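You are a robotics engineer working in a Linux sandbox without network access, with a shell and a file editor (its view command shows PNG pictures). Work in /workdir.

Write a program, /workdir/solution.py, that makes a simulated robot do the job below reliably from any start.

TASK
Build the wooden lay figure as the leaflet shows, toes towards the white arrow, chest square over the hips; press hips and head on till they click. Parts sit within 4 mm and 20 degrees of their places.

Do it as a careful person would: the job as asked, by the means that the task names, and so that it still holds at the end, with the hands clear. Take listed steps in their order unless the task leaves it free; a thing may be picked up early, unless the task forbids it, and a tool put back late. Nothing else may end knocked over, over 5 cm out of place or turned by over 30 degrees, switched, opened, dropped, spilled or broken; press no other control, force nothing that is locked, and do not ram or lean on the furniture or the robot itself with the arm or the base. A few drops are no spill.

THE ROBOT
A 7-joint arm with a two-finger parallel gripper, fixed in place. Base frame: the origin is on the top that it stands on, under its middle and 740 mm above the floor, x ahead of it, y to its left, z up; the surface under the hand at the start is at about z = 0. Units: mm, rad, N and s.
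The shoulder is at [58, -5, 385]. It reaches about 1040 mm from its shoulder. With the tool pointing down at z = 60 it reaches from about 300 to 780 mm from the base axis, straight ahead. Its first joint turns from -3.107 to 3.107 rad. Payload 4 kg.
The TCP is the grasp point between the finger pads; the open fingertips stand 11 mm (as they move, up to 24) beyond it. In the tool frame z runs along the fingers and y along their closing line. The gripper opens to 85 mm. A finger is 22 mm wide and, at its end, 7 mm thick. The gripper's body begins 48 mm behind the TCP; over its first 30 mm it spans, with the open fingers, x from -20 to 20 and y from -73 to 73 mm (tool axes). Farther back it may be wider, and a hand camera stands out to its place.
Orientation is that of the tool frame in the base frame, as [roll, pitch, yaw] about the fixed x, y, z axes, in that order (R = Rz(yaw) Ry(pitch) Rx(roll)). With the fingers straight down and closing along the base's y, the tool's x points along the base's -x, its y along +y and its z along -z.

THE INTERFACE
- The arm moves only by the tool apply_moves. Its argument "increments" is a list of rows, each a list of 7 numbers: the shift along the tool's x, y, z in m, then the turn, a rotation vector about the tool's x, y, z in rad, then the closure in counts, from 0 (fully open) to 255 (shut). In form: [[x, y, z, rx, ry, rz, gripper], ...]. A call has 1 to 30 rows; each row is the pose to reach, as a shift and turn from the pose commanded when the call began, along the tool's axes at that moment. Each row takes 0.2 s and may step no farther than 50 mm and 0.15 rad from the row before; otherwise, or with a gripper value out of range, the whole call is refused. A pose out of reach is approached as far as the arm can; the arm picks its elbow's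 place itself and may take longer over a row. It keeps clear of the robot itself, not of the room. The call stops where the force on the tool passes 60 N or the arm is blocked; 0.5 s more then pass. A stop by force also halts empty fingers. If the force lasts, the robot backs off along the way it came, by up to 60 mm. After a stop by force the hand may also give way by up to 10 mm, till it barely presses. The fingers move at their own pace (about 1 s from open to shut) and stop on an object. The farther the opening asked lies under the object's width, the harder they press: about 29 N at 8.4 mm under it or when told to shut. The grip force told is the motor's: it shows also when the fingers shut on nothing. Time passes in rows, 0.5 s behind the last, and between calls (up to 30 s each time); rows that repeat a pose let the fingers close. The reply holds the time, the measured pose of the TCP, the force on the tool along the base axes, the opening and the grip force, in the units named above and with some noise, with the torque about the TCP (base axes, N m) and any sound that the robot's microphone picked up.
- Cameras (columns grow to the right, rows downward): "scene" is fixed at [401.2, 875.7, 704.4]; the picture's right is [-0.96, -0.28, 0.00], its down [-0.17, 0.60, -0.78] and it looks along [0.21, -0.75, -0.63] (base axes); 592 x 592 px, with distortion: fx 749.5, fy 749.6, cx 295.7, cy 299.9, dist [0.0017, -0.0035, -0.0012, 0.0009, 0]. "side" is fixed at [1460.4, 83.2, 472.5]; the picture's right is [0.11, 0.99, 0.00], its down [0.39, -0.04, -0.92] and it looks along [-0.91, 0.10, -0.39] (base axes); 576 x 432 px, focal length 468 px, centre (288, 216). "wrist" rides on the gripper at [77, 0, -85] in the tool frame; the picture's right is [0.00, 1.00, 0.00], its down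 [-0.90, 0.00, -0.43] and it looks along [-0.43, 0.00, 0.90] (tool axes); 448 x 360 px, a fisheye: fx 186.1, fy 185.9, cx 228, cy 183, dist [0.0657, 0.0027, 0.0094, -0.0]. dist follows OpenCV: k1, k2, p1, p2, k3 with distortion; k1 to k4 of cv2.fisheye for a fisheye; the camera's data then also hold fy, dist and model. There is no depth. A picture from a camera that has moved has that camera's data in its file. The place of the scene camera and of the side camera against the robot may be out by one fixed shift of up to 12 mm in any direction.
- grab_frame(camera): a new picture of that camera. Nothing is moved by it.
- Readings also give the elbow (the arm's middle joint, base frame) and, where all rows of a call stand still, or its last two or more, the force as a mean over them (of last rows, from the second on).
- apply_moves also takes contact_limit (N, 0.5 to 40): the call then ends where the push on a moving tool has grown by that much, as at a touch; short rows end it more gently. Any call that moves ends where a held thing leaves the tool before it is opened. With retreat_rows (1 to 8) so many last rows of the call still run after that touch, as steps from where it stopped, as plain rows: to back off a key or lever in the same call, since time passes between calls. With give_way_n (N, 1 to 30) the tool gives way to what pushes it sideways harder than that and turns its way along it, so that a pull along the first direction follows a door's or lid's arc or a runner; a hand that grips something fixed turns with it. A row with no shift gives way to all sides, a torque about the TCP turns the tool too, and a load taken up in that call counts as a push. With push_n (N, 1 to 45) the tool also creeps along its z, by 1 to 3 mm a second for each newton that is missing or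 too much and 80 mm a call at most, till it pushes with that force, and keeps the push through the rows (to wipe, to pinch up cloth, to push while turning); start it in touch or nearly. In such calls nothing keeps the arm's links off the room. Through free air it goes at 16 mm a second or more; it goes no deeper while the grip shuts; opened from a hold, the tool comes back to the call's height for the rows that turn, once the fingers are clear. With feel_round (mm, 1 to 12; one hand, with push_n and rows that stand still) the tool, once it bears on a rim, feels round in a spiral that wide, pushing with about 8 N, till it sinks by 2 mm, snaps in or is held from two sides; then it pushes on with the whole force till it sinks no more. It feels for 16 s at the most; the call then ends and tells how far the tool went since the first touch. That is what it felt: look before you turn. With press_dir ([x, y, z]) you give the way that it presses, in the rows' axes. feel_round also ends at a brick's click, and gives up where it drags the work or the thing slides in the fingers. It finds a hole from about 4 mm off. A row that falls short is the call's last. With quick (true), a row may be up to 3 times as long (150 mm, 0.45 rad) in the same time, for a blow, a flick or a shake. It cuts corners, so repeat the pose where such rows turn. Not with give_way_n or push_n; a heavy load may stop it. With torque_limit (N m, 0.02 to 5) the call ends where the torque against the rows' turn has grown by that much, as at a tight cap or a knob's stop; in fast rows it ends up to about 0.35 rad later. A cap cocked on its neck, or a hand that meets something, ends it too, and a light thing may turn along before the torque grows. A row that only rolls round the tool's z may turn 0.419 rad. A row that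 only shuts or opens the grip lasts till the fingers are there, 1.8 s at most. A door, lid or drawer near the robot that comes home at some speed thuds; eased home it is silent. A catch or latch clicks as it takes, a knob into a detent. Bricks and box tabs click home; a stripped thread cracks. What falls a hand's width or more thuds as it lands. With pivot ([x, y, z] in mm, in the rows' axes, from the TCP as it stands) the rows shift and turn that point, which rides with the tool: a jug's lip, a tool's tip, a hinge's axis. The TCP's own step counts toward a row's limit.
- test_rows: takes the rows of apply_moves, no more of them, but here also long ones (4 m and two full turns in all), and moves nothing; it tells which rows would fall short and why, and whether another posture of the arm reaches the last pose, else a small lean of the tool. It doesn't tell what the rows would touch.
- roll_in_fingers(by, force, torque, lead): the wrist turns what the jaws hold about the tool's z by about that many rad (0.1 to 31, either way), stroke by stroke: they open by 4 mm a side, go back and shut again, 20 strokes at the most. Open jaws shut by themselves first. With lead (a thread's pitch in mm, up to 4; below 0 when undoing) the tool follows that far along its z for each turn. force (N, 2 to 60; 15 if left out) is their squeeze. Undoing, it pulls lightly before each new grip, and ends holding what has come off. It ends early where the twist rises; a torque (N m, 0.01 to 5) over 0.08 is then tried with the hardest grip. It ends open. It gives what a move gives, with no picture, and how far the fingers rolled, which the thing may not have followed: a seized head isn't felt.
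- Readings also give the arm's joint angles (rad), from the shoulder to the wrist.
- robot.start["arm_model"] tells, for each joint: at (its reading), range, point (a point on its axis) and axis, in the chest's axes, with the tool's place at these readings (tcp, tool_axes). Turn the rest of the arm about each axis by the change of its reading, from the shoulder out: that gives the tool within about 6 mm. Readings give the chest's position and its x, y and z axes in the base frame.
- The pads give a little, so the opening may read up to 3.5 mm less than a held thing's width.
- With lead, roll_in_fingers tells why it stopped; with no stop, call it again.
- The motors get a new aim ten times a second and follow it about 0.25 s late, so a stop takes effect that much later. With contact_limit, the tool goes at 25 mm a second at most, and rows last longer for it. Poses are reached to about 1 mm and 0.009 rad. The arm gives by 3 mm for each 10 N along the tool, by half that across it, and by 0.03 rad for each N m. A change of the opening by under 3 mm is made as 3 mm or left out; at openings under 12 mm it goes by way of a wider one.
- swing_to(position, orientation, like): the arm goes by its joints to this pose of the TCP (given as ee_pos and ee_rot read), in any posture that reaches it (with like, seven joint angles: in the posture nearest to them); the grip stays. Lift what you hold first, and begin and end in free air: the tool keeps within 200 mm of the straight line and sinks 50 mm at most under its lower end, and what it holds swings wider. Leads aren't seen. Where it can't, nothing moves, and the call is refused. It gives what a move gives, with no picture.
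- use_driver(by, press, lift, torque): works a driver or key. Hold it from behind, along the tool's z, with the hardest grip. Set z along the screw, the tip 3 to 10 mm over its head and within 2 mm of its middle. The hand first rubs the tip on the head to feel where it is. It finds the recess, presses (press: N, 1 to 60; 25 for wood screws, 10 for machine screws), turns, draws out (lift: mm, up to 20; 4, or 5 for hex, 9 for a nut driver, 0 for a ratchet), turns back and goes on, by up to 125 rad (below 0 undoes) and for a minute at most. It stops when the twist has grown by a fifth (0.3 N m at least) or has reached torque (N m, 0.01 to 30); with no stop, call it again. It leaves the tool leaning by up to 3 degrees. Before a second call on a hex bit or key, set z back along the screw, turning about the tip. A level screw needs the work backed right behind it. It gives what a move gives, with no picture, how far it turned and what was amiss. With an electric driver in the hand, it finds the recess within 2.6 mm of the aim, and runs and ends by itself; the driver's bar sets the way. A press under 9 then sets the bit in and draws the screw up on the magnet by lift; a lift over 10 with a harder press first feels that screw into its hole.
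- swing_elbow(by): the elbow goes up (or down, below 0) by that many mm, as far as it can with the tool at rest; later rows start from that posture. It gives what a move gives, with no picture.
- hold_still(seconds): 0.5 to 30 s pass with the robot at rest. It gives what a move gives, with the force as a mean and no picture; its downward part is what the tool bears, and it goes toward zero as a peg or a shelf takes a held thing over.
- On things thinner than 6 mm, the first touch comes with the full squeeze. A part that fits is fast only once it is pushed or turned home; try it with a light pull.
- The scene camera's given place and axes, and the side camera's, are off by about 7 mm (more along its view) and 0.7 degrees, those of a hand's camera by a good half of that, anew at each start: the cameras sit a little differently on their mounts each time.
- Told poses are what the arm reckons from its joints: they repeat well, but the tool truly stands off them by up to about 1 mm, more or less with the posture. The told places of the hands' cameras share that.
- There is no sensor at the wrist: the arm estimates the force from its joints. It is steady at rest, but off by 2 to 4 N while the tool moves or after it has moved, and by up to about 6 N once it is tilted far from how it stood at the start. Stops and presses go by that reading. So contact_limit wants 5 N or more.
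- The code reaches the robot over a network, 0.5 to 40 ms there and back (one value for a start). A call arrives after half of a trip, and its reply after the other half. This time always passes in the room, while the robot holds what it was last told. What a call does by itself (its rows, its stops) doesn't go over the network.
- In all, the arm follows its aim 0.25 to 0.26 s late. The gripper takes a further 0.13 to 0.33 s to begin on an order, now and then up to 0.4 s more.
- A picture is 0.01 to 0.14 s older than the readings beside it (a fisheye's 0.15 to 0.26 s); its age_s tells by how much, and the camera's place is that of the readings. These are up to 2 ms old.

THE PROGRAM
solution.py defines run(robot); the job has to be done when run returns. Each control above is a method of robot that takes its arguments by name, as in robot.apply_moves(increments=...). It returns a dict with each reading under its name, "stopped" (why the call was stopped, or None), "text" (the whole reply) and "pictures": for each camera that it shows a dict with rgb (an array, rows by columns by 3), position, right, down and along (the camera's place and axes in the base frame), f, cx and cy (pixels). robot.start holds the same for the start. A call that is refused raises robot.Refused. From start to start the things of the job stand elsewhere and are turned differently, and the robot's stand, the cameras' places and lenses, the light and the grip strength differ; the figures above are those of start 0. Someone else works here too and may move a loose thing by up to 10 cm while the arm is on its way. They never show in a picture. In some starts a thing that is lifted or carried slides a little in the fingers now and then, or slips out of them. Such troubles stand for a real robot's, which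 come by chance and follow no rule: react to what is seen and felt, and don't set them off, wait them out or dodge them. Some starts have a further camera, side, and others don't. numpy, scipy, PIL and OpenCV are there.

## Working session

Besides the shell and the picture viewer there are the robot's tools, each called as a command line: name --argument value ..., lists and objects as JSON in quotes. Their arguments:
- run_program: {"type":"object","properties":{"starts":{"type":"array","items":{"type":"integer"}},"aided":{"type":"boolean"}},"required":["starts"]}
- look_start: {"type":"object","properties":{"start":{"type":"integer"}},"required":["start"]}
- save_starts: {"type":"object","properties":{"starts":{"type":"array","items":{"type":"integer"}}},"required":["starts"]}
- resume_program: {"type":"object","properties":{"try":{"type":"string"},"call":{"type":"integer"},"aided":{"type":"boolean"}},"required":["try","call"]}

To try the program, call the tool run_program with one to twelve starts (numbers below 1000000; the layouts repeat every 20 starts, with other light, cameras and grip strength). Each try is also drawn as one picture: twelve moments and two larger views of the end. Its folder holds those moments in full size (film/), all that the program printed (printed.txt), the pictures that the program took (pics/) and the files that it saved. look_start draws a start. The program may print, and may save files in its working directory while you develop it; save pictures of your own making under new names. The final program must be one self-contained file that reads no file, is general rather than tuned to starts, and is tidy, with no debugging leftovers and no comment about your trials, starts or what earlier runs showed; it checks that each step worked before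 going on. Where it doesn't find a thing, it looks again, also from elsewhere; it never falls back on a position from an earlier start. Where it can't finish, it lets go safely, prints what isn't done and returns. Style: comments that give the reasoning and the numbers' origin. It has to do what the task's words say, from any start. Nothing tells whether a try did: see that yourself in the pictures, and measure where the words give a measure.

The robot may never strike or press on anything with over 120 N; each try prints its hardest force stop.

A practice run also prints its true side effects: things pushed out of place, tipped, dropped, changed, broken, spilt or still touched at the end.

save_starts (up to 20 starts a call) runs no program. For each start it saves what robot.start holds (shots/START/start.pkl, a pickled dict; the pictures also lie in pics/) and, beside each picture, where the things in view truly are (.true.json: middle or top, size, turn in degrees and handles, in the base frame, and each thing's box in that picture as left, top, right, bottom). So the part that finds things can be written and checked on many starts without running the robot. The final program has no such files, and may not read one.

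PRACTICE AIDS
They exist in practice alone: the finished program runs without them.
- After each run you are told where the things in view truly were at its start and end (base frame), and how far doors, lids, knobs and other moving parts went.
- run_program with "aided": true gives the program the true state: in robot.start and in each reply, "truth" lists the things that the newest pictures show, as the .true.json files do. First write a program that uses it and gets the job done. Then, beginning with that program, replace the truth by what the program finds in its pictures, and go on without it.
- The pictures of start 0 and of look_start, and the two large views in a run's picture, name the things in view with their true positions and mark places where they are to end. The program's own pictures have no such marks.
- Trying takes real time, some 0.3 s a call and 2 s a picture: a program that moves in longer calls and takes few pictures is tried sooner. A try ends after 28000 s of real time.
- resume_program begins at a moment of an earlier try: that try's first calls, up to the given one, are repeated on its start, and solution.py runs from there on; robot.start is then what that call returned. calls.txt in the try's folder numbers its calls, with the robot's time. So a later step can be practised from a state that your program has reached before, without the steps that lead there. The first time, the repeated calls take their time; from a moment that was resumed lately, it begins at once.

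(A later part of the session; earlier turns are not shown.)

View /workdir/w/a.png

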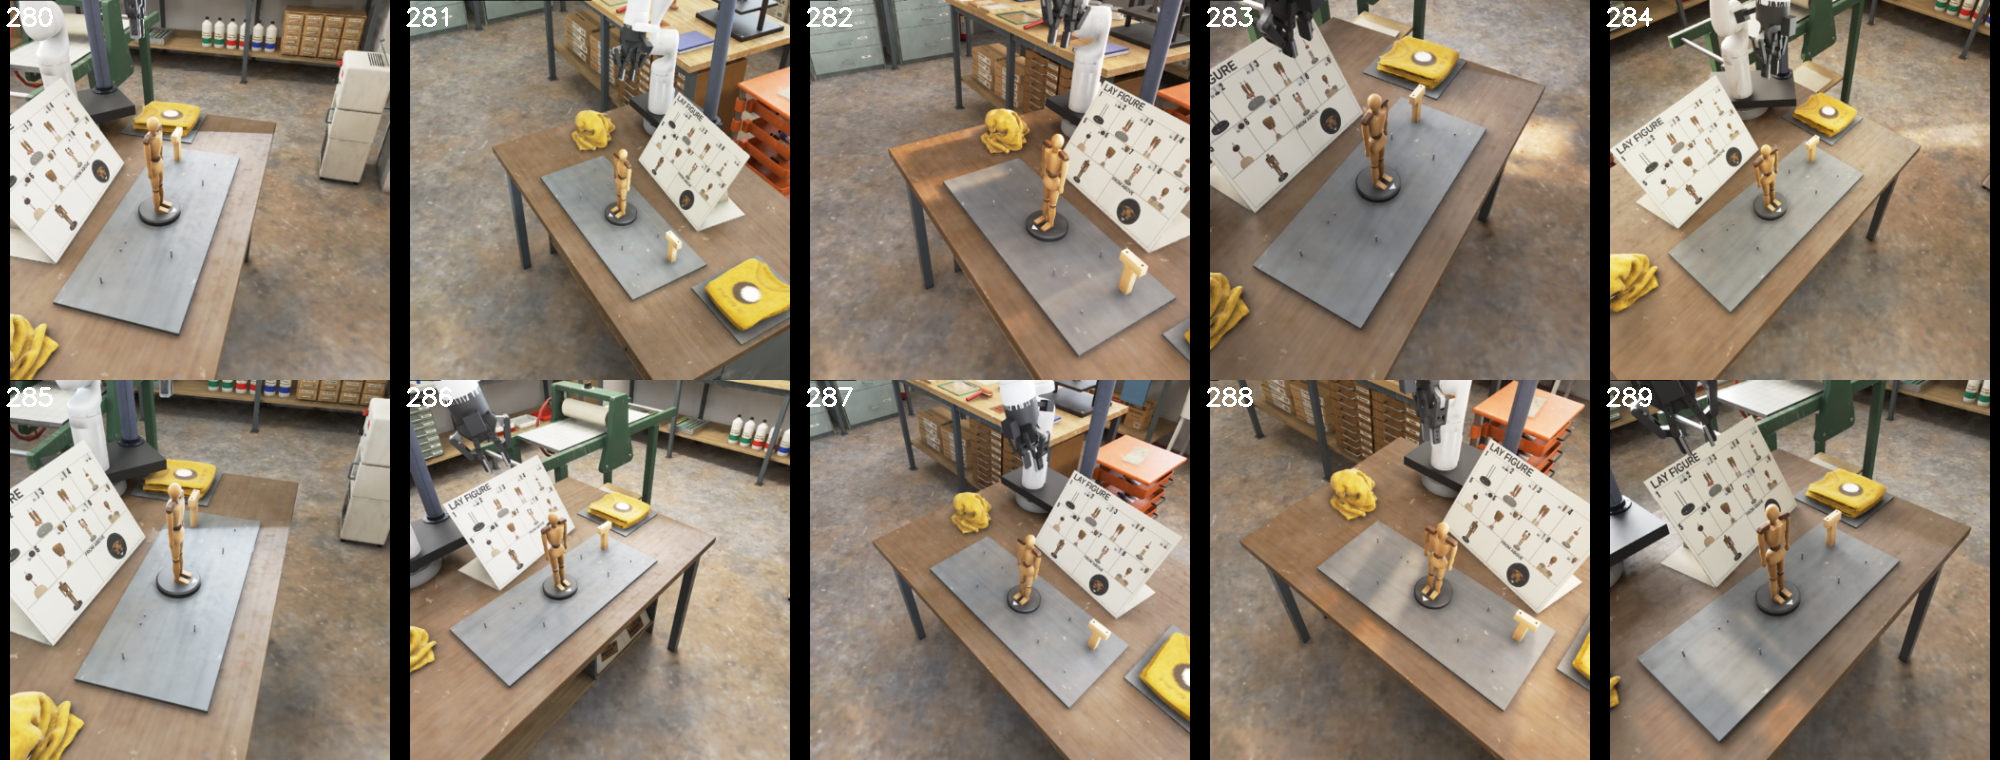

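View /workdir/runs/048_start282/film.png

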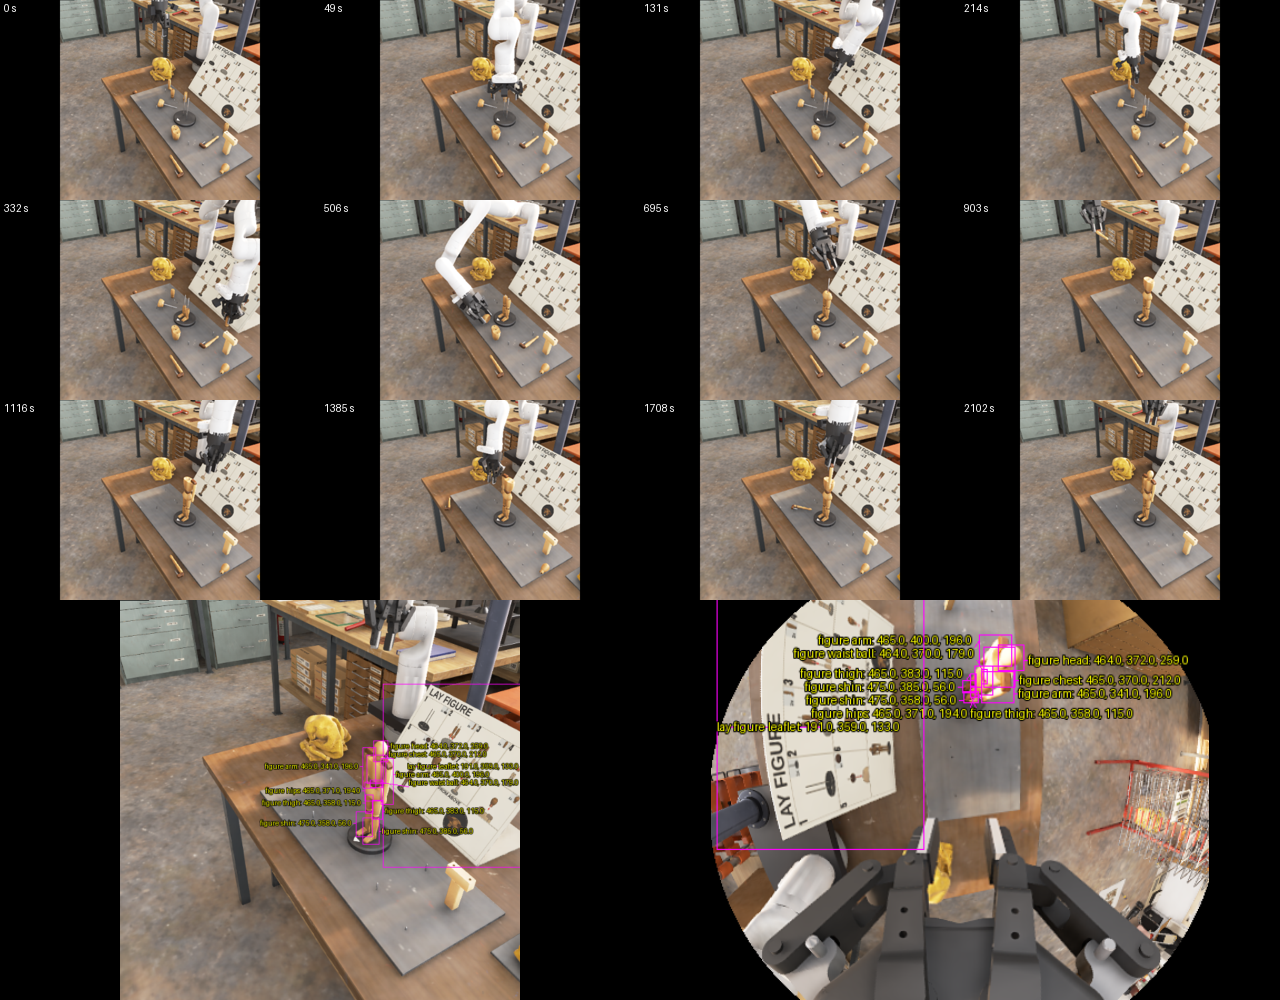

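run_program --starts '[290,291,292,293,294,295,296,297,298,299]'

```text
start 290: the program ran to its end; ended at 1392 s after 948 calls; force stops 0; side effects: none; picture: runs/049_start290/film.png
truly, at the start (base frame, mm): figure shin middle [661.0, 198.0, 9.0], turned -178.0 degrees; figure thigh middle [532.0, 176.0, 37.0], turned -12.0 degrees; figure shin middle [493.0, 507.0, 40.0], turned 121.0 degrees; figure thigh middle [632.0, 515.0, 28.0], turned -31.0 degrees; figure waist ball middle [582.0, 66.0, 17.0], turned -133.0 degrees; figure chest middle [566.0, 315.0, 34.0], turned -111.0 degrees; figure arm middle [381.0, 578.0, 15.0], turned 102.0 degrees; figure arm middle [465.0, 716.0, 6.0], turned -85.0 degrees; figure hips middle [386.0, 200.0, 19.0], turned 144.0 degrees; figure head middle [501.0, 665.0, 21.0], turned -161.0 degrees; figure stand middle [465.0, 370.0, 80.0], turned 90.0 degrees; lay figure board middle [485.0, 370.0, 55.0], turned 90.0 degrees; yellow t-shirt middle [314.0, -101.0, 32.0], its own corners (two of the hem, then the upper outer ends) [[300.0, -16.0, 2.0], [318.0, -93.0, 1.0], [216.0, -149.0, 1.0], [388.0, -44.0, 1.0]], the middle of its top edge [287.0, -191.0, 2.0], 21% lying open
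truly, at the end (base frame, mm): figure shin middle [474.0, 384.0, 56.0], turned 92.0 degrees; figure thigh middle [463.0, 358.0, 115.0], turned 80.0 degrees; figure shin middle [474.0, 358.0, 56.0], turned 91.0 degrees; figure thigh middle [464.0, 384.0, 115.0], turned -179.0 degrees; figure waist ball middle [463.0, 371.0, 179.0], turned -71.0 degrees; figure chest middle [464.0, 370.0, 212.0], turned -87.0 degrees; figure arm middle [463.0, 400.0, 196.0], turned 89.0 degrees; figure arm middle [466.0, 341.0, 196.0], turned -87.0 degrees; figure hips middle [464.0, 371.0, 194.0], turned 90.0 degrees; figure head middle [463.0, 371.0, 259.0], turned -89.0 degrees; lay figure leaflet middle [168.0, 370.0, 133.0], turned 78.0 degrees; figure stand middle [464.0, 371.0, 80.0], turned 90.0 degrees
truly, parts that move: brown mailer right front ear turns from 90 (shut) to 0 (open) degrees: -0 at the start, -0 to -0 on the way, -0 at the end; brown mailer front wall turns from 90 (shut) to 0 (open) degrees: 0 at the start, 0 to 0 on the way, 0 at the end; brown mailer left front ear turns from 90 (shut) to 0 (open) degrees: -0 at the start, -0 to -0 on the way, -0 at the end
Setback: the fingers did not get hold of the ball.
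Setback: something has been moved.
Setback: there is no way to take the arm.
Setback: the fingers did not get hold of the arm.
The figure is built.

start 291: the program ran to its end; ended at 1477 s after 995 calls; force stops 0; side effects: none; picture: runs/049_start291/film.png
truly, at the start (base frame, mm): figure shin middle [556.0, 218.0, 40.0], turned -78.0 degrees; figure thigh middle [367.0, 105.0, 37.0], turned -31.0 degrees; figure shin middle [268.0, 303.0, 9.0], turned -2.0 degrees; figure thigh middle [312.0, 438.0, 37.0], turned 124.0 degrees; figure waist ball middle [499.0, 122.0, 17.0], turned -85.0 degrees; figure chest middle [529.0, 493.0, 34.0], turned 177.0 degrees; figure arm middle [394.0, 620.0, 15.0], turned -41.0 degrees; figure arm middle [327.0, 675.0, 14.0], turned -45.0 degrees; figure hips middle [355.0, 269.0, 19.0], turned 107.0 degrees; figure head middle [486.0, 707.0, 21.0], turned -28.0 degrees; yellow t-shirt middle [264.0, -51.0, 32.0], its own corners (two of the hem, then the upper outer ends) [[250.0, 34.0, 2.0], [268.0, -43.0, 1.0], [166.0, -99.0, 1.0], [338.0, 6.0, 1.0]], the middle of its top edge [237.0, -141.0, 2.0], 21% lying open
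truly, at the end (base frame, mm): figure shin middle [427.0, 407.0, 56.0], turned 89.0 degrees; figure thigh middle [417.0, 433.0, 115.0], turned -147.0 degrees; figure shin middle [427.0, 433.0, 56.0], turned 93.0 degrees; figure thigh middle [417.0, 407.0, 115.0], turned -115.0 degrees; figure waist ball middle [417.0, 420.0, 179.0], turned -72.0 degrees; figure chest middle [417.0, 421.0, 212.0], turned 89.0 degrees; figure arm middle [418.0, 450.0, 196.0], turned 88.0 degrees; figure arm middle [417.0, 391.0, 196.0], turned -93.0 degrees; figure hips middle [417.0, 420.0, 194.0], turned -91.0 degrees; figure head middle [415.0, 421.0, 260.0], turned 153.0 degrees; figure stand middle [417.0, 420.0, 80.0], turned 89.0 degrees
truly, parts that move: brown mailer right front ear turns from 90 (shut) to 0 (open) degrees: -0 at the start, -0 to -0 on the way, -0 at the end; brown mailer front wall turns from 90 (shut) to 0 (open) degrees: 0 at the start, 0 to 0 on the way, 0 at the end; brown mailer left front ear turns from 90 (shut) to 0 (open) degrees: -0 at the start, -0 to -0 on the way, -0 at the end
Setback: a swing ended early (the held thing left the tool; the commanded pose is now the measured one).
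Setback: the hips slipped out of the fingers.
Setback: the hips slipped out of the fingers.
Setback: the arm does not lie as was thought.
Setback: a swing ended early (the held thing left the tool; the commanded pose is now the measured one).
Setback: the head slipped out of the fingers.
The figure is built.

start 292: the program ran to its end; ended at 1138 s after 785 calls; force stops 0; side effects: none; picture: runs/049_start292/film.png
truly, at the start (base frame, mm): figure shin middle [780.0, 35.0, 40.0], turned -115.0 degrees; figure thigh middle [733.0, -5.0, 37.0], turned 69.0 degrees; figure shin middle [220.0, 202.0, 9.0], turned -126.0 degrees; figure thigh middle [641.0, -5.0, 37.0], turned 83.0 degrees; figure waist ball middle [756.0, -65.0, 17.0], turned 83.0 degrees; figure chest middle [656.0, 194.0, 34.0], turned -42.0 degrees; figure arm middle [477.0, 424.0, 13.0], turned 176.0 degrees; figure arm middle [598.0, 310.0, 6.0], turned -131.0 degrees; figure hips middle [650.0, -154.0, 15.0], turned 35.0 degrees; figure head middle [343.0, 384.0, 12.0], turned 10.0 degrees; lay figure leaflet middle [417.0, -138.0, 133.0], turned 134.0 degrees
truly, at the end (base frame, mm): figure shin middle [580.0, 95.0, 56.0], turned 128.0 degrees; figure thigh middle [554.0, 107.0, 115.0], turned 8.0 degrees; figure shin middle [562.0, 114.0, 56.0], turned 134.0 degrees; figure thigh middle [572.0, 88.0, 115.0], turned 130.0 degrees; figure waist ball middle [563.0, 98.0, 179.0], turned -96.0 degrees; figure chest middle [563.0, 97.0, 212.0], turned -45.0 degrees; figure arm middle [542.0, 118.0, 196.0], turned 134.0 degrees; figure arm middle [584.0, 77.0, 196.0], turned -42.0 degrees; figure hips middle [563.0, 98.0, 194.0], turned 134.0 degrees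; figure head middle [563.0, 99.0, 259.0], turned -107.0 degrees; figure stand middle [563.0, 98.0, 80.0], turned 134.0 degrees; lay figure leaflet middle [417.0, -138.0, 133.0], turned 134.0 degrees; lay figure board middle [576.0, 110.0, 55.0], turned 135.0 degrees
truly, parts that move: brown mailer right front ear turns from 90 (shut) to 0 (open) degrees: -0 at the start, -0 to -0 on the way, -0 at the end
The figure is built.

start 293: the program ran to its end; ended at 1181 s after 827 calls; force stops 0; side effects: none; picture: runs/049_start293/film.png
truly, at the start (base frame, mm): figure shin middle [663.0, -134.0, 40.0], turned 1.0 degrees; figure thigh middle [742.0, -136.0, 37.0], turned -162.0 degrees; figure shin middle [560.0, -23.0, 40.0], turned 122.0 degrees; figure thigh middle [685.0, 65.0, 37.0], turned -122.0 degrees; figure waist ball middle [872.0, -71.0, 8.0], turned -20.0 degrees; figure chest middle [614.0, 229.0, 34.0], turned 102.0 degrees; figure arm middle [267.0, 221.0, 14.0], turned 104.0 degrees; figure arm middle [513.0, 354.0, 11.0], turned -113.0 degrees; figure hips middle [597.0, -63.0, 23.0], turned -140.0 degrees; figure head middle [319.0, 359.0, 12.0], turned 87.0 degrees; figure stand middle [562.0, 96.0, 80.0], turned 135.0 degrees; lay figure board middle [576.0, 110.0, 55.0], turned 135.0 degrees; lay figure leaflet middle [395.0, -160.0, 133.0], turned 119.0 degrees
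truly, at the end (base frame, mm): figure shin middle [579.0, 95.0, 56.0], turned 136.0 degrees; figure thigh middle [554.0, 105.0, 115.0], turned 16.0 degrees; figure shin middle [561.0, 112.0, 56.0], turned 136.0 degrees; figure thigh middle [572.0, 87.0, 115.0], turned 91.0 degrees; figure waist ball middle [563.0, 96.0, 179.0], turned 131.0 degrees; figure chest middle [563.0, 95.0, 212.0], turned 135.0 degrees; figure arm middle [542.0, 116.0, 196.0], turned 133.0 degrees; figure arm middle [584.0, 74.0, 196.0], turned -46.0 degrees; figure hips middle [563.0, 96.0, 194.0], turned 135.0 degrees; figure head middle [563.0, 97.0, 259.0], turned -103.0 degrees; figure stand middle [563.0, 96.0, 80.0], turned 135.0 degrees; lay figure board middle [576.0, 110.0, 55.0], turned 135.0 degrees
The figure is built.

start 294: the program ran to its end; ended at 1118 s after 756 calls; force stops 0; side effects: none; picture: runs/049_start294/film.png
truly, at the start (base frame, mm): figure shin middle [385.0, 80.0, 40.0], turned 63.0 degrees; figure thigh middle [412.0, 155.0, 37.0], turned -102.0 degrees; figure shin middle [390.0, 419.0, 40.0], turned 61.0 degrees; figure thigh middle [326.0, 383.0, 37.0], turned -137.0 degrees; figure waist ball middle [400.0, 17.0, 17.0], turned -99.0 degrees; figure chest middle [542.0, 231.0, 34.0], turned -21.0 degrees; figure arm middle [299.0, 493.0, 15.0], turned 5.0 degrees; figure arm middle [366.0, 475.0, 15.0], turned 72.0 degrees; figure hips middle [528.0, 114.0, 19.0], turned 7.0 degrees; figure head middle [474.0, 662.0, 12.0], turned -3.0 degrees; figure stand middle [415.0, 320.0, 80.0], turned 90.0 degrees; lay figure board middle [435.0, 320.0, 55.0], turned 90.0 degrees
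truly, at the end (base frame, mm): figure shin middle [426.0, 334.0, 56.0], turned 92.0 degrees; figure thigh middle [416.0, 333.0, 115.0], turned -127.0 degrees; figure shin middle [425.0, 308.0, 56.0], turned 92.0 degrees; figure thigh middle [415.0, 307.0, 115.0], turned -45.0 degrees; figure waist ball middle [416.0, 320.0, 179.0], turned -55.0 degrees; figure chest middle [415.0, 320.0, 212.0], turned -91.0 degrees; figure arm middle [417.0, 349.0, 196.0], turned 87.0 degrees; figure arm middle [414.0, 291.0, 196.0], turned -95.0 degrees; figure hips middle [415.0, 320.0, 194.0], turned -90.0 degrees; figure head middle [415.0, 321.0, 259.0], turned -105.0 degrees; figure stand middle [415.0, 320.0, 80.0], turned 90.0 degrees; lay figure leaflet middle [141.0, 376.0, 133.0], turned 92.0 degrees; lay figure board middle [435.0, 320.0, 55.0], turned 90.0 degrees
truly, parts that move: brown mailer front wall turns from 90 (shut) to 0 (open) degrees: 0 at the start, 0 to 0 on the way, 0 at the end; brown mailer right front ear turns from 90 (shut) to 0 (open) degrees: -0 at the start, -0 to -0 on the way, -0 at the end; brown mailer right inner wall turns from 90 (shut) to 0 (open) degrees: -0 at the start, -0 to -0 on the way, -0 at the end; brown mailer right outer wall turns from 90 (shut) to 0 (open) degrees: -0 at the start, -0 to -0 on the way, -0 at the end
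The figure is built.

start 295: the program ran to its end; ended at 1424 s after 908 calls; force stops 0; side effects: none; picture: runs/049_start295/film.png
truly, at the start (base frame, mm): figure shin middle [363.0, 128.0, 40.0], turned 71.0 degrees; figure thigh middle [645.0, 141.0, 28.0], turned -83.0 degrees; figure shin middle [362.0, 302.0, 40.0], turned -127.0 degrees; figure thigh middle [455.0, 477.0, 37.0], turned 118.0 degrees; figure waist ball middle [579.0, 79.0, 17.0], turned -115.0 degrees; figure chest middle [617.0, 385.0, 34.0], turned -26.0 degrees; figure arm middle [601.0, 699.0, 14.0], turned -32.0 degrees; figure arm middle [397.0, 568.0, 15.0], turned 56.0 degrees; figure hips middle [371.0, 198.0, 14.0], turned 97.0 degrees; figure head middle [520.0, 671.0, 21.0], turned 3.0 degrees; yellow t-shirt middle [314.0, -101.0, 32.0], its own corners (two of the hem, then the upper outer ends) [[300.0, -16.0, 2.0], [318.0, -93.0, 1.0], [216.0, -149.0, 1.0], [388.0, -44.0, 1.0]], the middle of its top edge [287.0, -191.0, 2.0], 21% lying open
truly, at the end (base frame, mm): figure shin middle [478.0, 384.0, 56.0], turned 91.0 degrees; figure thigh middle [468.0, 358.0, 115.0], turned 35.0 degrees; figure shin middle [478.0, 358.0, 56.0], turned 88.0 degrees; figure thigh middle [468.0, 384.0, 115.0], turned -2.0 degrees; figure waist ball middle [467.0, 371.0, 179.0], turned 63.0 degrees; figure chest middle [467.0, 371.0, 212.0], turned -90.0 degrees; figure arm middle [467.0, 342.0, 196.0], turned -90.0 degrees; figure arm middle [467.0, 401.0, 196.0], turned 93.0 degrees; figure hips middle [468.0, 371.0, 194.0], turned 91.0 degrees; figure head middle [468.0, 373.0, 260.0], turned -95.0 degrees; lay figure leaflet middle [162.0, 397.0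, 133.0], turned 88.0 degrees; figure stand middle [468.0, 371.0, 80.0], turned 91.0 degrees; lay figure board middle [485.0, 370.0, 55.0], turned 90.0 degrees
Setback: a swing ended early (the held thing left the tool; the commanded pose is now the measured one).
Setback: the arm slipped out of the fingers.
Setback: the arm slipped out of the fingers.
Setback: the arm does not lie as was thought.
The figure is built.

start 296: the program ran to its end; ended at 1187 s after 799 calls; force stops 0; side effects: none; picture: runs/049_start296/film.png
truly, at the start (base frame, mm): figure shin middle [583.0, 146.0, 40.0], turned -36.0 degrees; figure thigh middle [602.0, 57.0, 37.0], turned 163.0 degrees; figure shin middle [528.0, 515.0, 40.0], turned -155.0 degrees; figure thigh middle [586.0, 492.0, 37.0], turned -65.0 degrees; figure waist ball middle [530.0, 147.0, 17.0], turned -103.0 degrees; figure chest middle [585.0, 338.0, 34.0], turned -174.0 degrees; figure arm middle [308.0, 666.0, 6.0], turned -6.0 degrees; figure arm middle [401.0, 680.0, 15.0], turned 16.0 degrees; figure hips middle [620.0, 229.0, 14.0], turned -107.0 degrees; figure head middle [475.0, 633.0, 21.0], turned 147.0 degrees; yellow t-shirt middle [314.0, -101.0, 32.0], its own corners (two of the hem, then the upper outer ends) [[300.0, -16.0, 2.0], [318.0, -93.0, 1.0], [216.0, -149.0, 1.0], [388.0, -44.0, 1.0]], the middle of its top edge [287.0, -191.0, 2.0], 21% lying open; figure stand middle [465.0, 370.0, 80.0], turned 90.0 degrees
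truly, at the end (base frame, mm): figure shin middle [476.0, 358.0, 56.0], turned 89.0 degrees; figure thigh middle [466.0, 357.0, 115.0], turned -113.0 degrees; figure shin middle [477.0, 383.0, 56.0], turned 90.0 degrees; figure thigh middle [467.0, 383.0, 115.0], turned 126.0 degrees; figure waist ball middle [466.0, 370.0, 179.0], turned 78.0 degrees; figure chest middle [466.0, 370.0, 212.0], turned -91.0 degrees; figure arm middle [466.0, 341.0, 196.0], turned -90.0 degrees; figure arm middle [467.0, 400.0, 196.0], turned 88.0 degrees; figure hips middle [466.0, 370.0, 194.0], turned 90.0 degrees; figure head middle [467.0, 372.0, 259.0], turned -130.0 degrees; lay figure leaflet middle [181.0, 363.0, 133.0], turned 100.0 degrees; figure stand middle [466.0, 370.0, 80.0], turned 90.0 degrees; lay figure board middle [485.0, 370.0, 55.0], turned 90.0 degrees
truly, parts that move: brown mailer right inner wall turns from 90 (shut) to 0 (open) degrees: -0 at the start, -0 to -0 on the way, -0 at the end; brown mailer right front ear turns from 90 (shut) to 0 (open) degrees: -0 at the start, -0 to -0 on the way, -0 at the end
Setback: the chest does not lie as was thought.
The figure is built.

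start 297: the program ran to its end; ended at 1144 s after 776 calls; force stops 0; side effects: none; picture: runs/049_start297/film.png
truly, at the start (base frame, mm): figure shin middle [679.0, 69.0, 9.0], turned 2.0 degrees; figure thigh middle [434.0, -102.0, 28.0], turned -100.0 degrees; figure shin middle [588.0, 393.0, 40.0], turned 86.0 degrees; figure thigh middle [356.0, 267.0, 37.0], turned 81.0 degrees; figure waist ball middle [482.0, -28.0, 17.0], turned 174.0 degrees; figure chest middle [600.0, 224.0, 34.0], turned -104.0 degrees; figure arm middle [580.0, 444.0, 15.0], turned -121.0 degrees; figure arm middle [622.0, 507.0, 15.0], turned -164.0 degrees; figure hips middle [636.0, 23.0, 15.0], turned 52.0 degrees; figure head middle [496.0, 581.0, 21.0], turned 27.0 degrees; figure stand middle [465.0, 270.0, 80.0], turned 90.0 degrees; lay figure board middle [485.0, 270.0, 55.0], turned 90.0 degrees; lay figure leaflet middle [169.0, 387.0, 133.0], turned 92.0 degrees
truly, at the end (base frame, mm): figure shin middle [475.0, 258.0, 56.0], turned 90.0 degrees; figure thigh middle [465.0, 283.0, 115.0], turned -84.0 degrees; figure shin middle [475.0, 283.0, 56.0], turned 90.0 degrees; figure thigh middle [465.0, 258.0, 115.0], turned -148.0 degrees; figure waist ball middle [465.0, 270.0, 179.0], turned -111.0 degrees; figure chest middle [465.0, 270.0, 212.0], turned -90.0 degrees; figure arm middle [466.0, 300.0, 196.0], turned 84.0 degrees; figure arm middle [465.0, 241.0, 196.0], turned -90.0 degrees; figure hips middle [465.0, 271.0, 194.0], turned -91.0 degrees; figure head middle [465.0, 272.0, 259.0], turned -75.0 degrees; figure stand middle [465.0, 271.0, 80.0], turned 90.0 degrees; lay figure board middle [485.0, 270.0, 55.0],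 turned 90.0 degrees
Setback: the arm slipped out of the fingers.
Setback: the arm does not lie as was thought.
The figure is built.

start 298: the program ran to its end; ended at 1253 s after 882 calls; force stops 0; side effects: none; picture: runs/049_start298/film.png
truly, at the start (base frame, mm): figure shin middle [774.0, 61.0, 40.0], turned 130.0 degrees; figure thigh middle [730.0, -3.0, 37.0], turned -100.0 degrees; figure shin middle [444.0, 141.0, 40.0], turned -104.0 degrees; figure thigh middle [660.0, 24.0, 37.0], turned 16.0 degrees; figure waist ball middle [795.0, -56.0, 17.0], turned -175.0 degrees; figure chest middle [720.0, 155.0, 34.0], turned 23.0 degrees; figure arm middle [450.0, 247.0, 15.0], turned -158.0 degrees; figure arm middle [394.0, 194.0, 15.0], turned 97.0 degrees; figure hips middle [851.0, 82.0, 14.0], turned 112.0 degrees; figure head middle [365.0, 430.0, 13.0], turned -63.0 degrees; lay figure leaflet middle [488.0, -150.0, 133.0], turned 135.0 degrees; figure stand middle [562.0, 96.0, 80.0], turned 135.0 degrees; lay figure board middle [576.0, 110.0, 55.0], turned 135.0 degrees
truly, at the end (base frame, mm): figure shin middle [562.0, 113.0, 56.0], turned 134.0 degrees; figure thigh middle [554.0, 106.0, 115.0], turned 143.0 degrees; figure shin middle [580.0, 95.0, 56.0], turned 134.0 degrees; figure thigh middle [572.0, 87.0, 115.0], turned -148.0 degrees; figure waist ball middle [563.0, 96.0, 179.0], turned 8.0 degrees; figure chest middle [562.0, 96.0, 212.0], turned 138.0 degrees; figure arm middle [585.0, 77.0, 196.0], turned -38.0 degrees; figure arm middle [541.0, 116.0, 196.0], turned 134.0 degrees; figure hips middle [563.0, 97.0, 194.0], turned 133.0 degrees; figure head middle [563.0, 97.0, 259.0],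 turned 40.0 degrees; lay figure leaflet middle [488.0, -150.0, 133.0], turned 135.0 degrees
truly, parts that move: brown mailer right front ear turns from 90 (shut) to 0 (open) degrees: -0 at the start, -0 to -0 on the way, -0 at the end; brown mailer front wall turns from 90 (shut) to 0 (open) degrees: 0 at the start, 0 to 0 on the way, 0 at the end; brown mailer left front ear turns from 90 (shut) to 0 (open) degrees: -0 at the start, -0 to -0 on the way, -0 at the end
Setback: a swing ended early (the held thing left the tool; the commanded pose is now the measured one).
Setback: the arm slipped out of the fingers.
Setback: a swing ended early (the held thing left the tool; the commanded pose is now the measured one).
Setback: the head slipped out of the fingers.
The figure is built.

start 299: the program ran to its end; ended at 1456 s after 978 calls; force stops 0; side effects: none; picture: runs/049_start299/film.png
truly, at the start (base frame, mm): figure shin middle [753.0, 71.0, 40.0], turned 57.0 degrees; figure thigh middle [698.0, -60.0, 37.0], turned 28.0 degrees; figure shin middle [566.0, -73.0, 40.0], turned -68.0 degrees; figure thigh middle [605.0, 293.0, 28.0], turned 104.0 degrees; figure waist ball middle [739.0, -37.0, 17.0], turned 124.0 degrees; figure chest middle [689.0, 126.0, 34.0], turned -150.0 degrees; figure arm middle [476.0, 373.0, 15.0], turned 15.0 degrees; figure arm middle [543.0, 370.0, 6.0], turned -142.0 degrees; figure hips middle [735.0, -196.0, 14.0], turned -130.0 degrees; figure head middle [391.0, 368.0, 21.0], turned 41.0 degrees; lay figure leaflet middle [382.0, -139.0, 133.0], turned 142.0 degrees
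truly, at the end (base frame, mm): figure shin middle [579.0, 95.0, 56.0], turned 135.0 degrees; figure thigh middle [554.0, 106.0, 115.0], turned -122.0 degrees; figure shin middle [561.0, 113.0, 56.0], turned 135.0 degrees; figure thigh middle [571.0, 88.0, 115.0], turned -122.0 degrees; figure waist ball middle [562.0, 97.0, 179.0], turned -103.0 degrees; figure chest middle [562.0, 97.0, 212.0], turned -45.0 degrees; figure arm middle [583.0, 76.0, 196.0], turned -44.0 degrees; figure arm middle [542.0, 118.0, 196.0], turned 132.0 degrees; figure hips middle [562.0, 97.0, 194.0], turned 135.0 degrees; figure head middle [562.0, 97.0, 259.0], turned -105.0 degrees; figure stand middle [562.0, 97.0, 80.0], turned 135.0 degrees; lay figure leaflet middle [382.0, -139.0, 133.0], turned 142.0 degrees; lay figure board middle [576.0, 110.0, 55.0], turned 135.0 degrees
Setback: a swing ended early (the held thing left the tool; the commanded pose is now the measured one).
Setback: the arm slipped out of the fingers.
Setback: the arm met something on its way down.
Setback: the arm met something on its way down.
Setback: the arm met something on its way down.
Setback: something has been moved.
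The figure is built.
```

```bash
cd /workdir && cmp solution.py bak/solution_048.py && echo same && cat w/chk.py | head -80 && ls runs | grep '^049' && ls runs/049_start290 runs/049_start290/film
```

```text
same
import numpy as np
# end states as told: stand (or hips where the stand is not listed), shins, thighs, ball, chest, arms, hips, head
E={
280:dict(st=(563,96,135),sh=[(578,94,56,138),(561,112,56,136)],th=[(572,87,115),(554,105,115)],ba=(562,96,179),ch=(562,96,212,135),ar=[(583,75,196,-44),(542,116,196,134)],hi=(563,96,194,135),he=(563,97,259)),
281:dict(st=(465,371,90),sh=[(475,358,56,90),(476,386,56,99)],th=[(466,358,115),(466,384,115)],ba=(466,371,179),ch=(466,371,212,91),ar=[(467,342,196,-87),(465,400,196,91)],hi=(465,371,194,89),he=(465,371,259)),
282:dict(st=(465,371,90),sh=[(475,385,56,100),(475,358,56,90)],th=[(465,383,115),(465,358,115)],ba=(464,370,179),ch=(465,370,212,-89),ar=[(465,341,196,-90),(465,400,196,85)],hi=(465,371,194,-90),he=(464,372,259)),
283:dict(st=(466,369,90),sh=[(476,355,56,87),(476,382,56,91)],th=[(466,381,115),(466,356,115)],ba=(466,369,179),ch=(466,369,212,-90),ar=[(466,339,196,-89),(465,398,196,89)],hi=(466,369,194,90),he=(467,368,259)),
284:dict(st=(562,96,135),sh=[(579,94,56,134),(560,112,56,138)],th=[(553,105,115),(571,87,115)],ba=(563,96,179),ch=(562,96,212,-44),ar=[(584,75,196,-44),(541,116,196,134)],hi=(562,96,194,136),he=(563,98,259)),
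285:dict(st=(563,25,135),sh=[(561,41,56,136),(579,24,56,135)],th=[(553,34,115),(571,16,115)],ba=(563,25,179),ch=(563,25,212,-44),ar=[(584,4,196,-47),(542,46,196,135)],hi=(563,25,194,136),he=(563,25,259)),
286:dict(st=(465,270,90),sh=[(476,282,56,90),(476,257,56,90)],th=[(465,282,115),(465,257,115)],ba=(466,269,179),ch=(466,269,212,-91),ar=[(466,240,196,-89),(466,299,196,93)],hi=(465,270,194,90),he=(465,270,259)),
287:dict(st=(466,371,90),sh=[(476,384,56,92),(476,357,56,89)],th=[(466,358,115),(467,384,115)],ba=(466,371,179),ch=(466,371,212,-93),ar=[(468,400,196,83),(465,341,196,-90)],hi=(466,371,194,90),he=(466,371,259)),
288:dict(st=(465,270,90),sh=[(476,283,56,91),(476,256,56,89)],th=[(465,257,115),(465,283,115)],ba=(465,270,179),ch=(466,270,212,91),ar=[(466,240,196,-93),(465,299,196,92)],hi=(465,270,194,-91),he=(465,271,259)),
289:dict(st=(465,271,90),sh=[(475,259,56,90),(475,284,56,92)],th=[(464,284,115),(465,258,115)],ba=(465,272,179),ch=(465,272,212,91),ar=[(466,242,196,-90),(465,301,196,87)],hi=(465,271,194,-90),he=(464,272,259))}
for s,e in E.items():
    x,y,a=e['st']; c,n=np.cos(np.radians(a)),np.sin(np.radians(a))
    loc=lambda p:np.array([abs(c*(p[0]-x)+n*(p[1]-y)),-n*(p[0]-x)+c*(p[1]-y),p[2]])
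    d=[loc(p)-(13,-10.5,56) for p in e['sh']]+[loc(p)-(13,0,115) for p in e['th']]+[loc(p)-(29.8,0,196) for p in e['ar']]+[loc(e[k])-(0,0,z) for k,z in(('ba',179),('ch',212),('hi',194),('he',259.3))]
    t=[abs((p[3]-a+180)%360-180) for p in e['sh']]+[abs((p[3]-a+90)%180-90) for p in e['ar']+[e['ch'],e['hi']]]
    print(s,'worst %.1f mm, %d deg'%(np.linalg.norm(d,axis=1).max(),max(t)))
049_start290
049_start291
049_start292
049_start293
049_start294
049_start295
049_start296
049_start297
049_start298
049_start299
runs/049_start290:
calls.txt
film
film.png
pics
printed.txt
solution.py

runs/049_start290/film:
00_0s.png
01_36s.png
02_90s.png
03_165s.png
04_231s.png
05_322s.png
06_499s.png
07_689s.png
08_871s.png
09_1016s.png
10_1254s.png
11_1392s.png
```

```bash
cd /workdir && python3 -c "
from PIL import Image, ImageDraw
import glob
ims=[]
for s in range(290,300):
    im=Image.open(glob.glob(f'runs/049_start{s}/film.png')[0]); print(s, im.size)
    im=Image.open(glob.glob(f'runs/049_start{s}/film/11_*.png')[0]).convert('RGB'); print(im.size)
    ImageDraw.Draw(im).text((5,5),str(s),fill=(255,0,0))
    ims.append(im)
w,h=ims[0].size
M=Image.new('RGB',(w*4,h*3))
for i,im in enumerate(ims): M.paste(im,((i%4)*w,(i//4)*h))
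M.save('w/end049.png'); print(M.size)
"; for s in 290 298; do tail -30 runs/049_start$s/printed.txt; done
```

```text
290 (1280, 1000)
(640, 400)
291 (1280, 1000)
(640, 400)
292 (1280, 1000)
(640, 400)
293 (1280, 1000)
(640, 400)
294 (1280, 1000)
(640, 400)
295 (1280, 1000)
(640, 400)
296 (1280, 1000)
(640, 400)
297 (1280, 1000)
(640, 400)
298 (1280, 1000)
(640, 400)
299 (1280, 1000)
(640, 400)
(2560, 1200)
Setback: the fingers did not get hold of the ball.
Setback: something has been moved.
Setback: there is no way to take the arm.
Setback: the fingers did not get hold of the arm.
The figure is built.
Setback: a swing ended early (the held thing left the tool; the commanded pose is now the measured one).
Setback: the arm slipped out of the fingers.
Setback: a swing ended early (the held thing left the tool; the commanded pose is now the measured one).
Setback: the head slipped out of the fingers.
The figure is built.
```

View /workdir/w/end049.png

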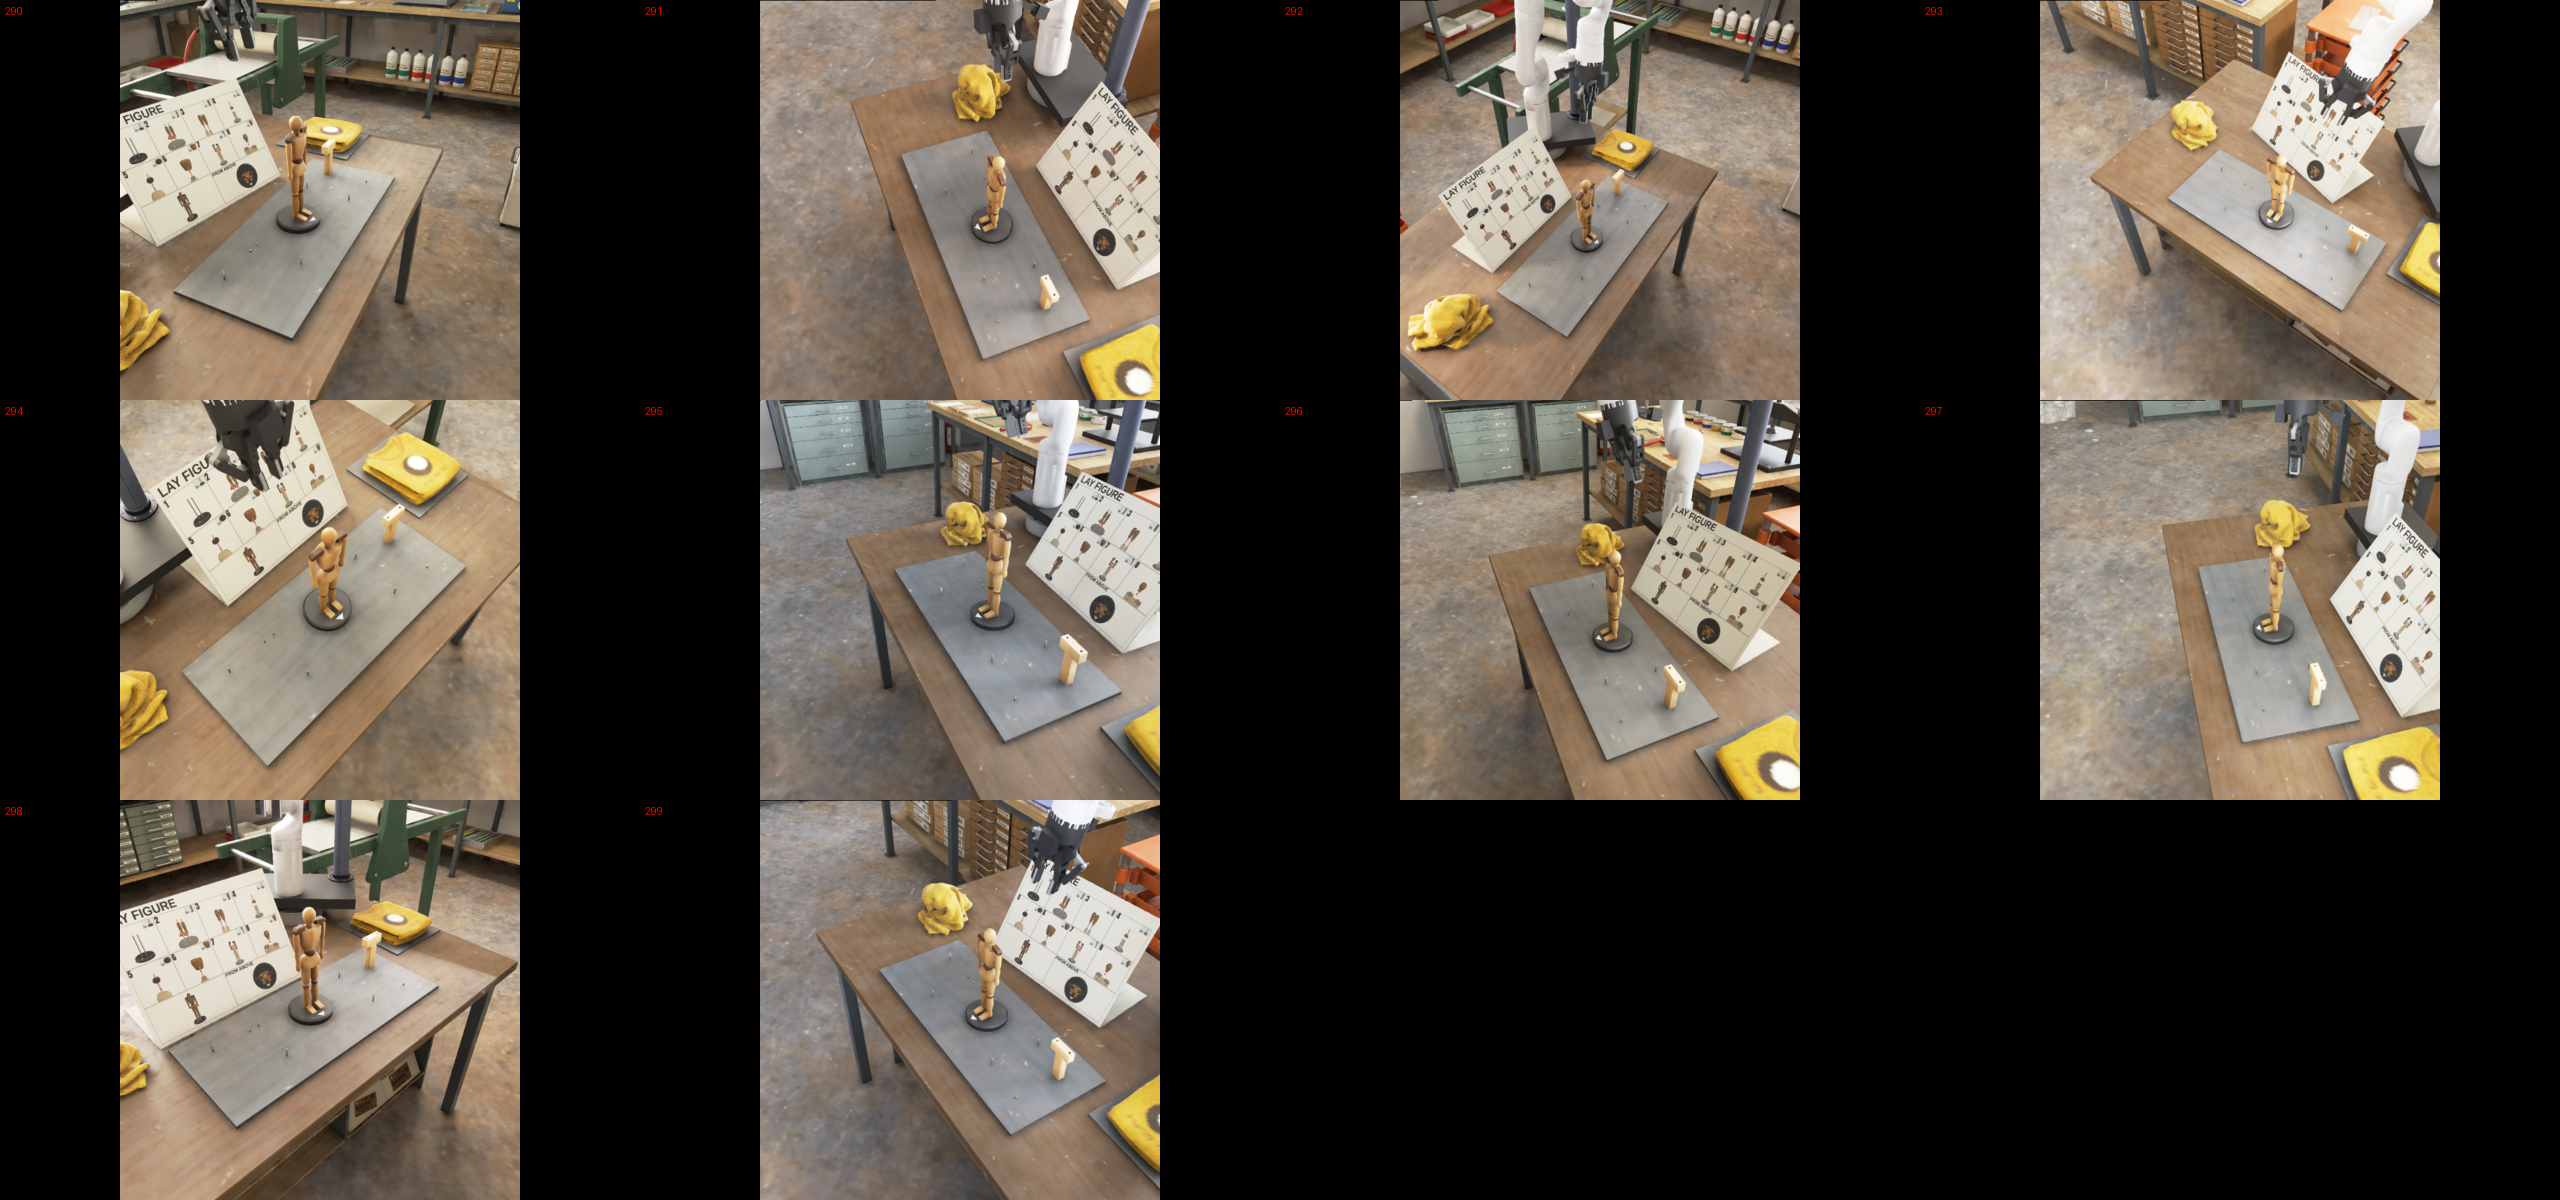

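```bash
cd /workdir && for d in runs/048_start28? runs/049_start29?; do echo "== $d $(cmp -s $d/solution.py solution.py && echo same-program)"; cut -c1-140 $d/printed.txt | grep -v 'swing ended early'; done; echo; echo slips: $(cat runs/048_start28?/printed.txt runs/049_start29?/printed.txt | grep -c 'slipped out'); python3 -m py_compile solution.py && echo compiled; grep -n 'open(\|np.load\|pickle\|truth' solution.py | head
```

```text
== runs/048_start280 same-program
Setback: the hips slipped out of the fingers.
Setback: the hips does not lie as was thought.
The figure is built.
== runs/048_start281 same-program
Setback: the arm slipped out of the fingers.
The figure is built.
== runs/048_start282 same-program
Setback: the hips slipped out of the fingers.
Setback: the arm does not lie as was thought.
Setback: the arm met something on its way down.
Setback: the arm does not lie as was thought.
Setback: the arm does not lie as was thought.
Setback: the arm does not lie as was thought.
Setback: the arm slipped out of the fingers.
Setback: the arm does not lie as was thought.
Setback: the arm slipped out of the fingers.
Setback: the arm slipped out of the fingers.
The figure is built.
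== runs/048_start283 same-program
The figure is built.
== runs/048_start284 same-program
Setback: the arm does not lie as was thought.
The figure is built.
== runs/048_start285 same-program
The figure is built.
== runs/048_start286 same-program
Setback: the arm does not lie as was thought.
The figure is built.
== runs/048_start287 same-program
The figure is built.
== runs/048_start288 same-program
The figure is built.
== runs/048_start289 same-program
The figure is built.
== runs/049_start290 same-program
Setback: the fingers did not get hold of the ball.
Setback: something has been moved.
Setback: there is no way to take the arm.
Setback: the fingers did not get hold of the arm.
The figure is built.
== runs/049_start291 same-program
Setback: the hips slipped out of the fingers.
Setback: the hips slipped out of the fingers.
Setback: the arm does not lie as was thought.
Setback: the head slipped out of the fingers.
The figure is built.
== runs/049_start292 same-program
The figure is built.
== runs/049_start293 same-program
The figure is built.
== runs/049_start294 same-program
The figure is built.
== runs/049_start295 same-program
Setback: the arm slipped out of the fingers.
Setback: the arm slipped out of the fingers.
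Setback: the arm does not lie as was thought.
The figure is built.
== runs/049_start296 same-program
Setback: the chest does not lie as was thought.
The figure is built.
== runs/049_start297 same-program
Setback: the arm slipped out of the fingers.
Setback: the arm does not lie as was thought.
The figure is built.
== runs/049_start298 same-program
Setback: the arm slipped out of the fingers.
Setback: the head slipped out of the fingers.
The figure is built.
== runs/049_start299 same-program
Setback: the arm slipped out of the fingers.
Setback: the arm met something on its way down.
Setback: the arm met something on its way down.
Setback: the arm met something on its way down.
Setback: something has been moved.
The figure is built.

slips: 15
compiled
1645:        def is_open(j):
```

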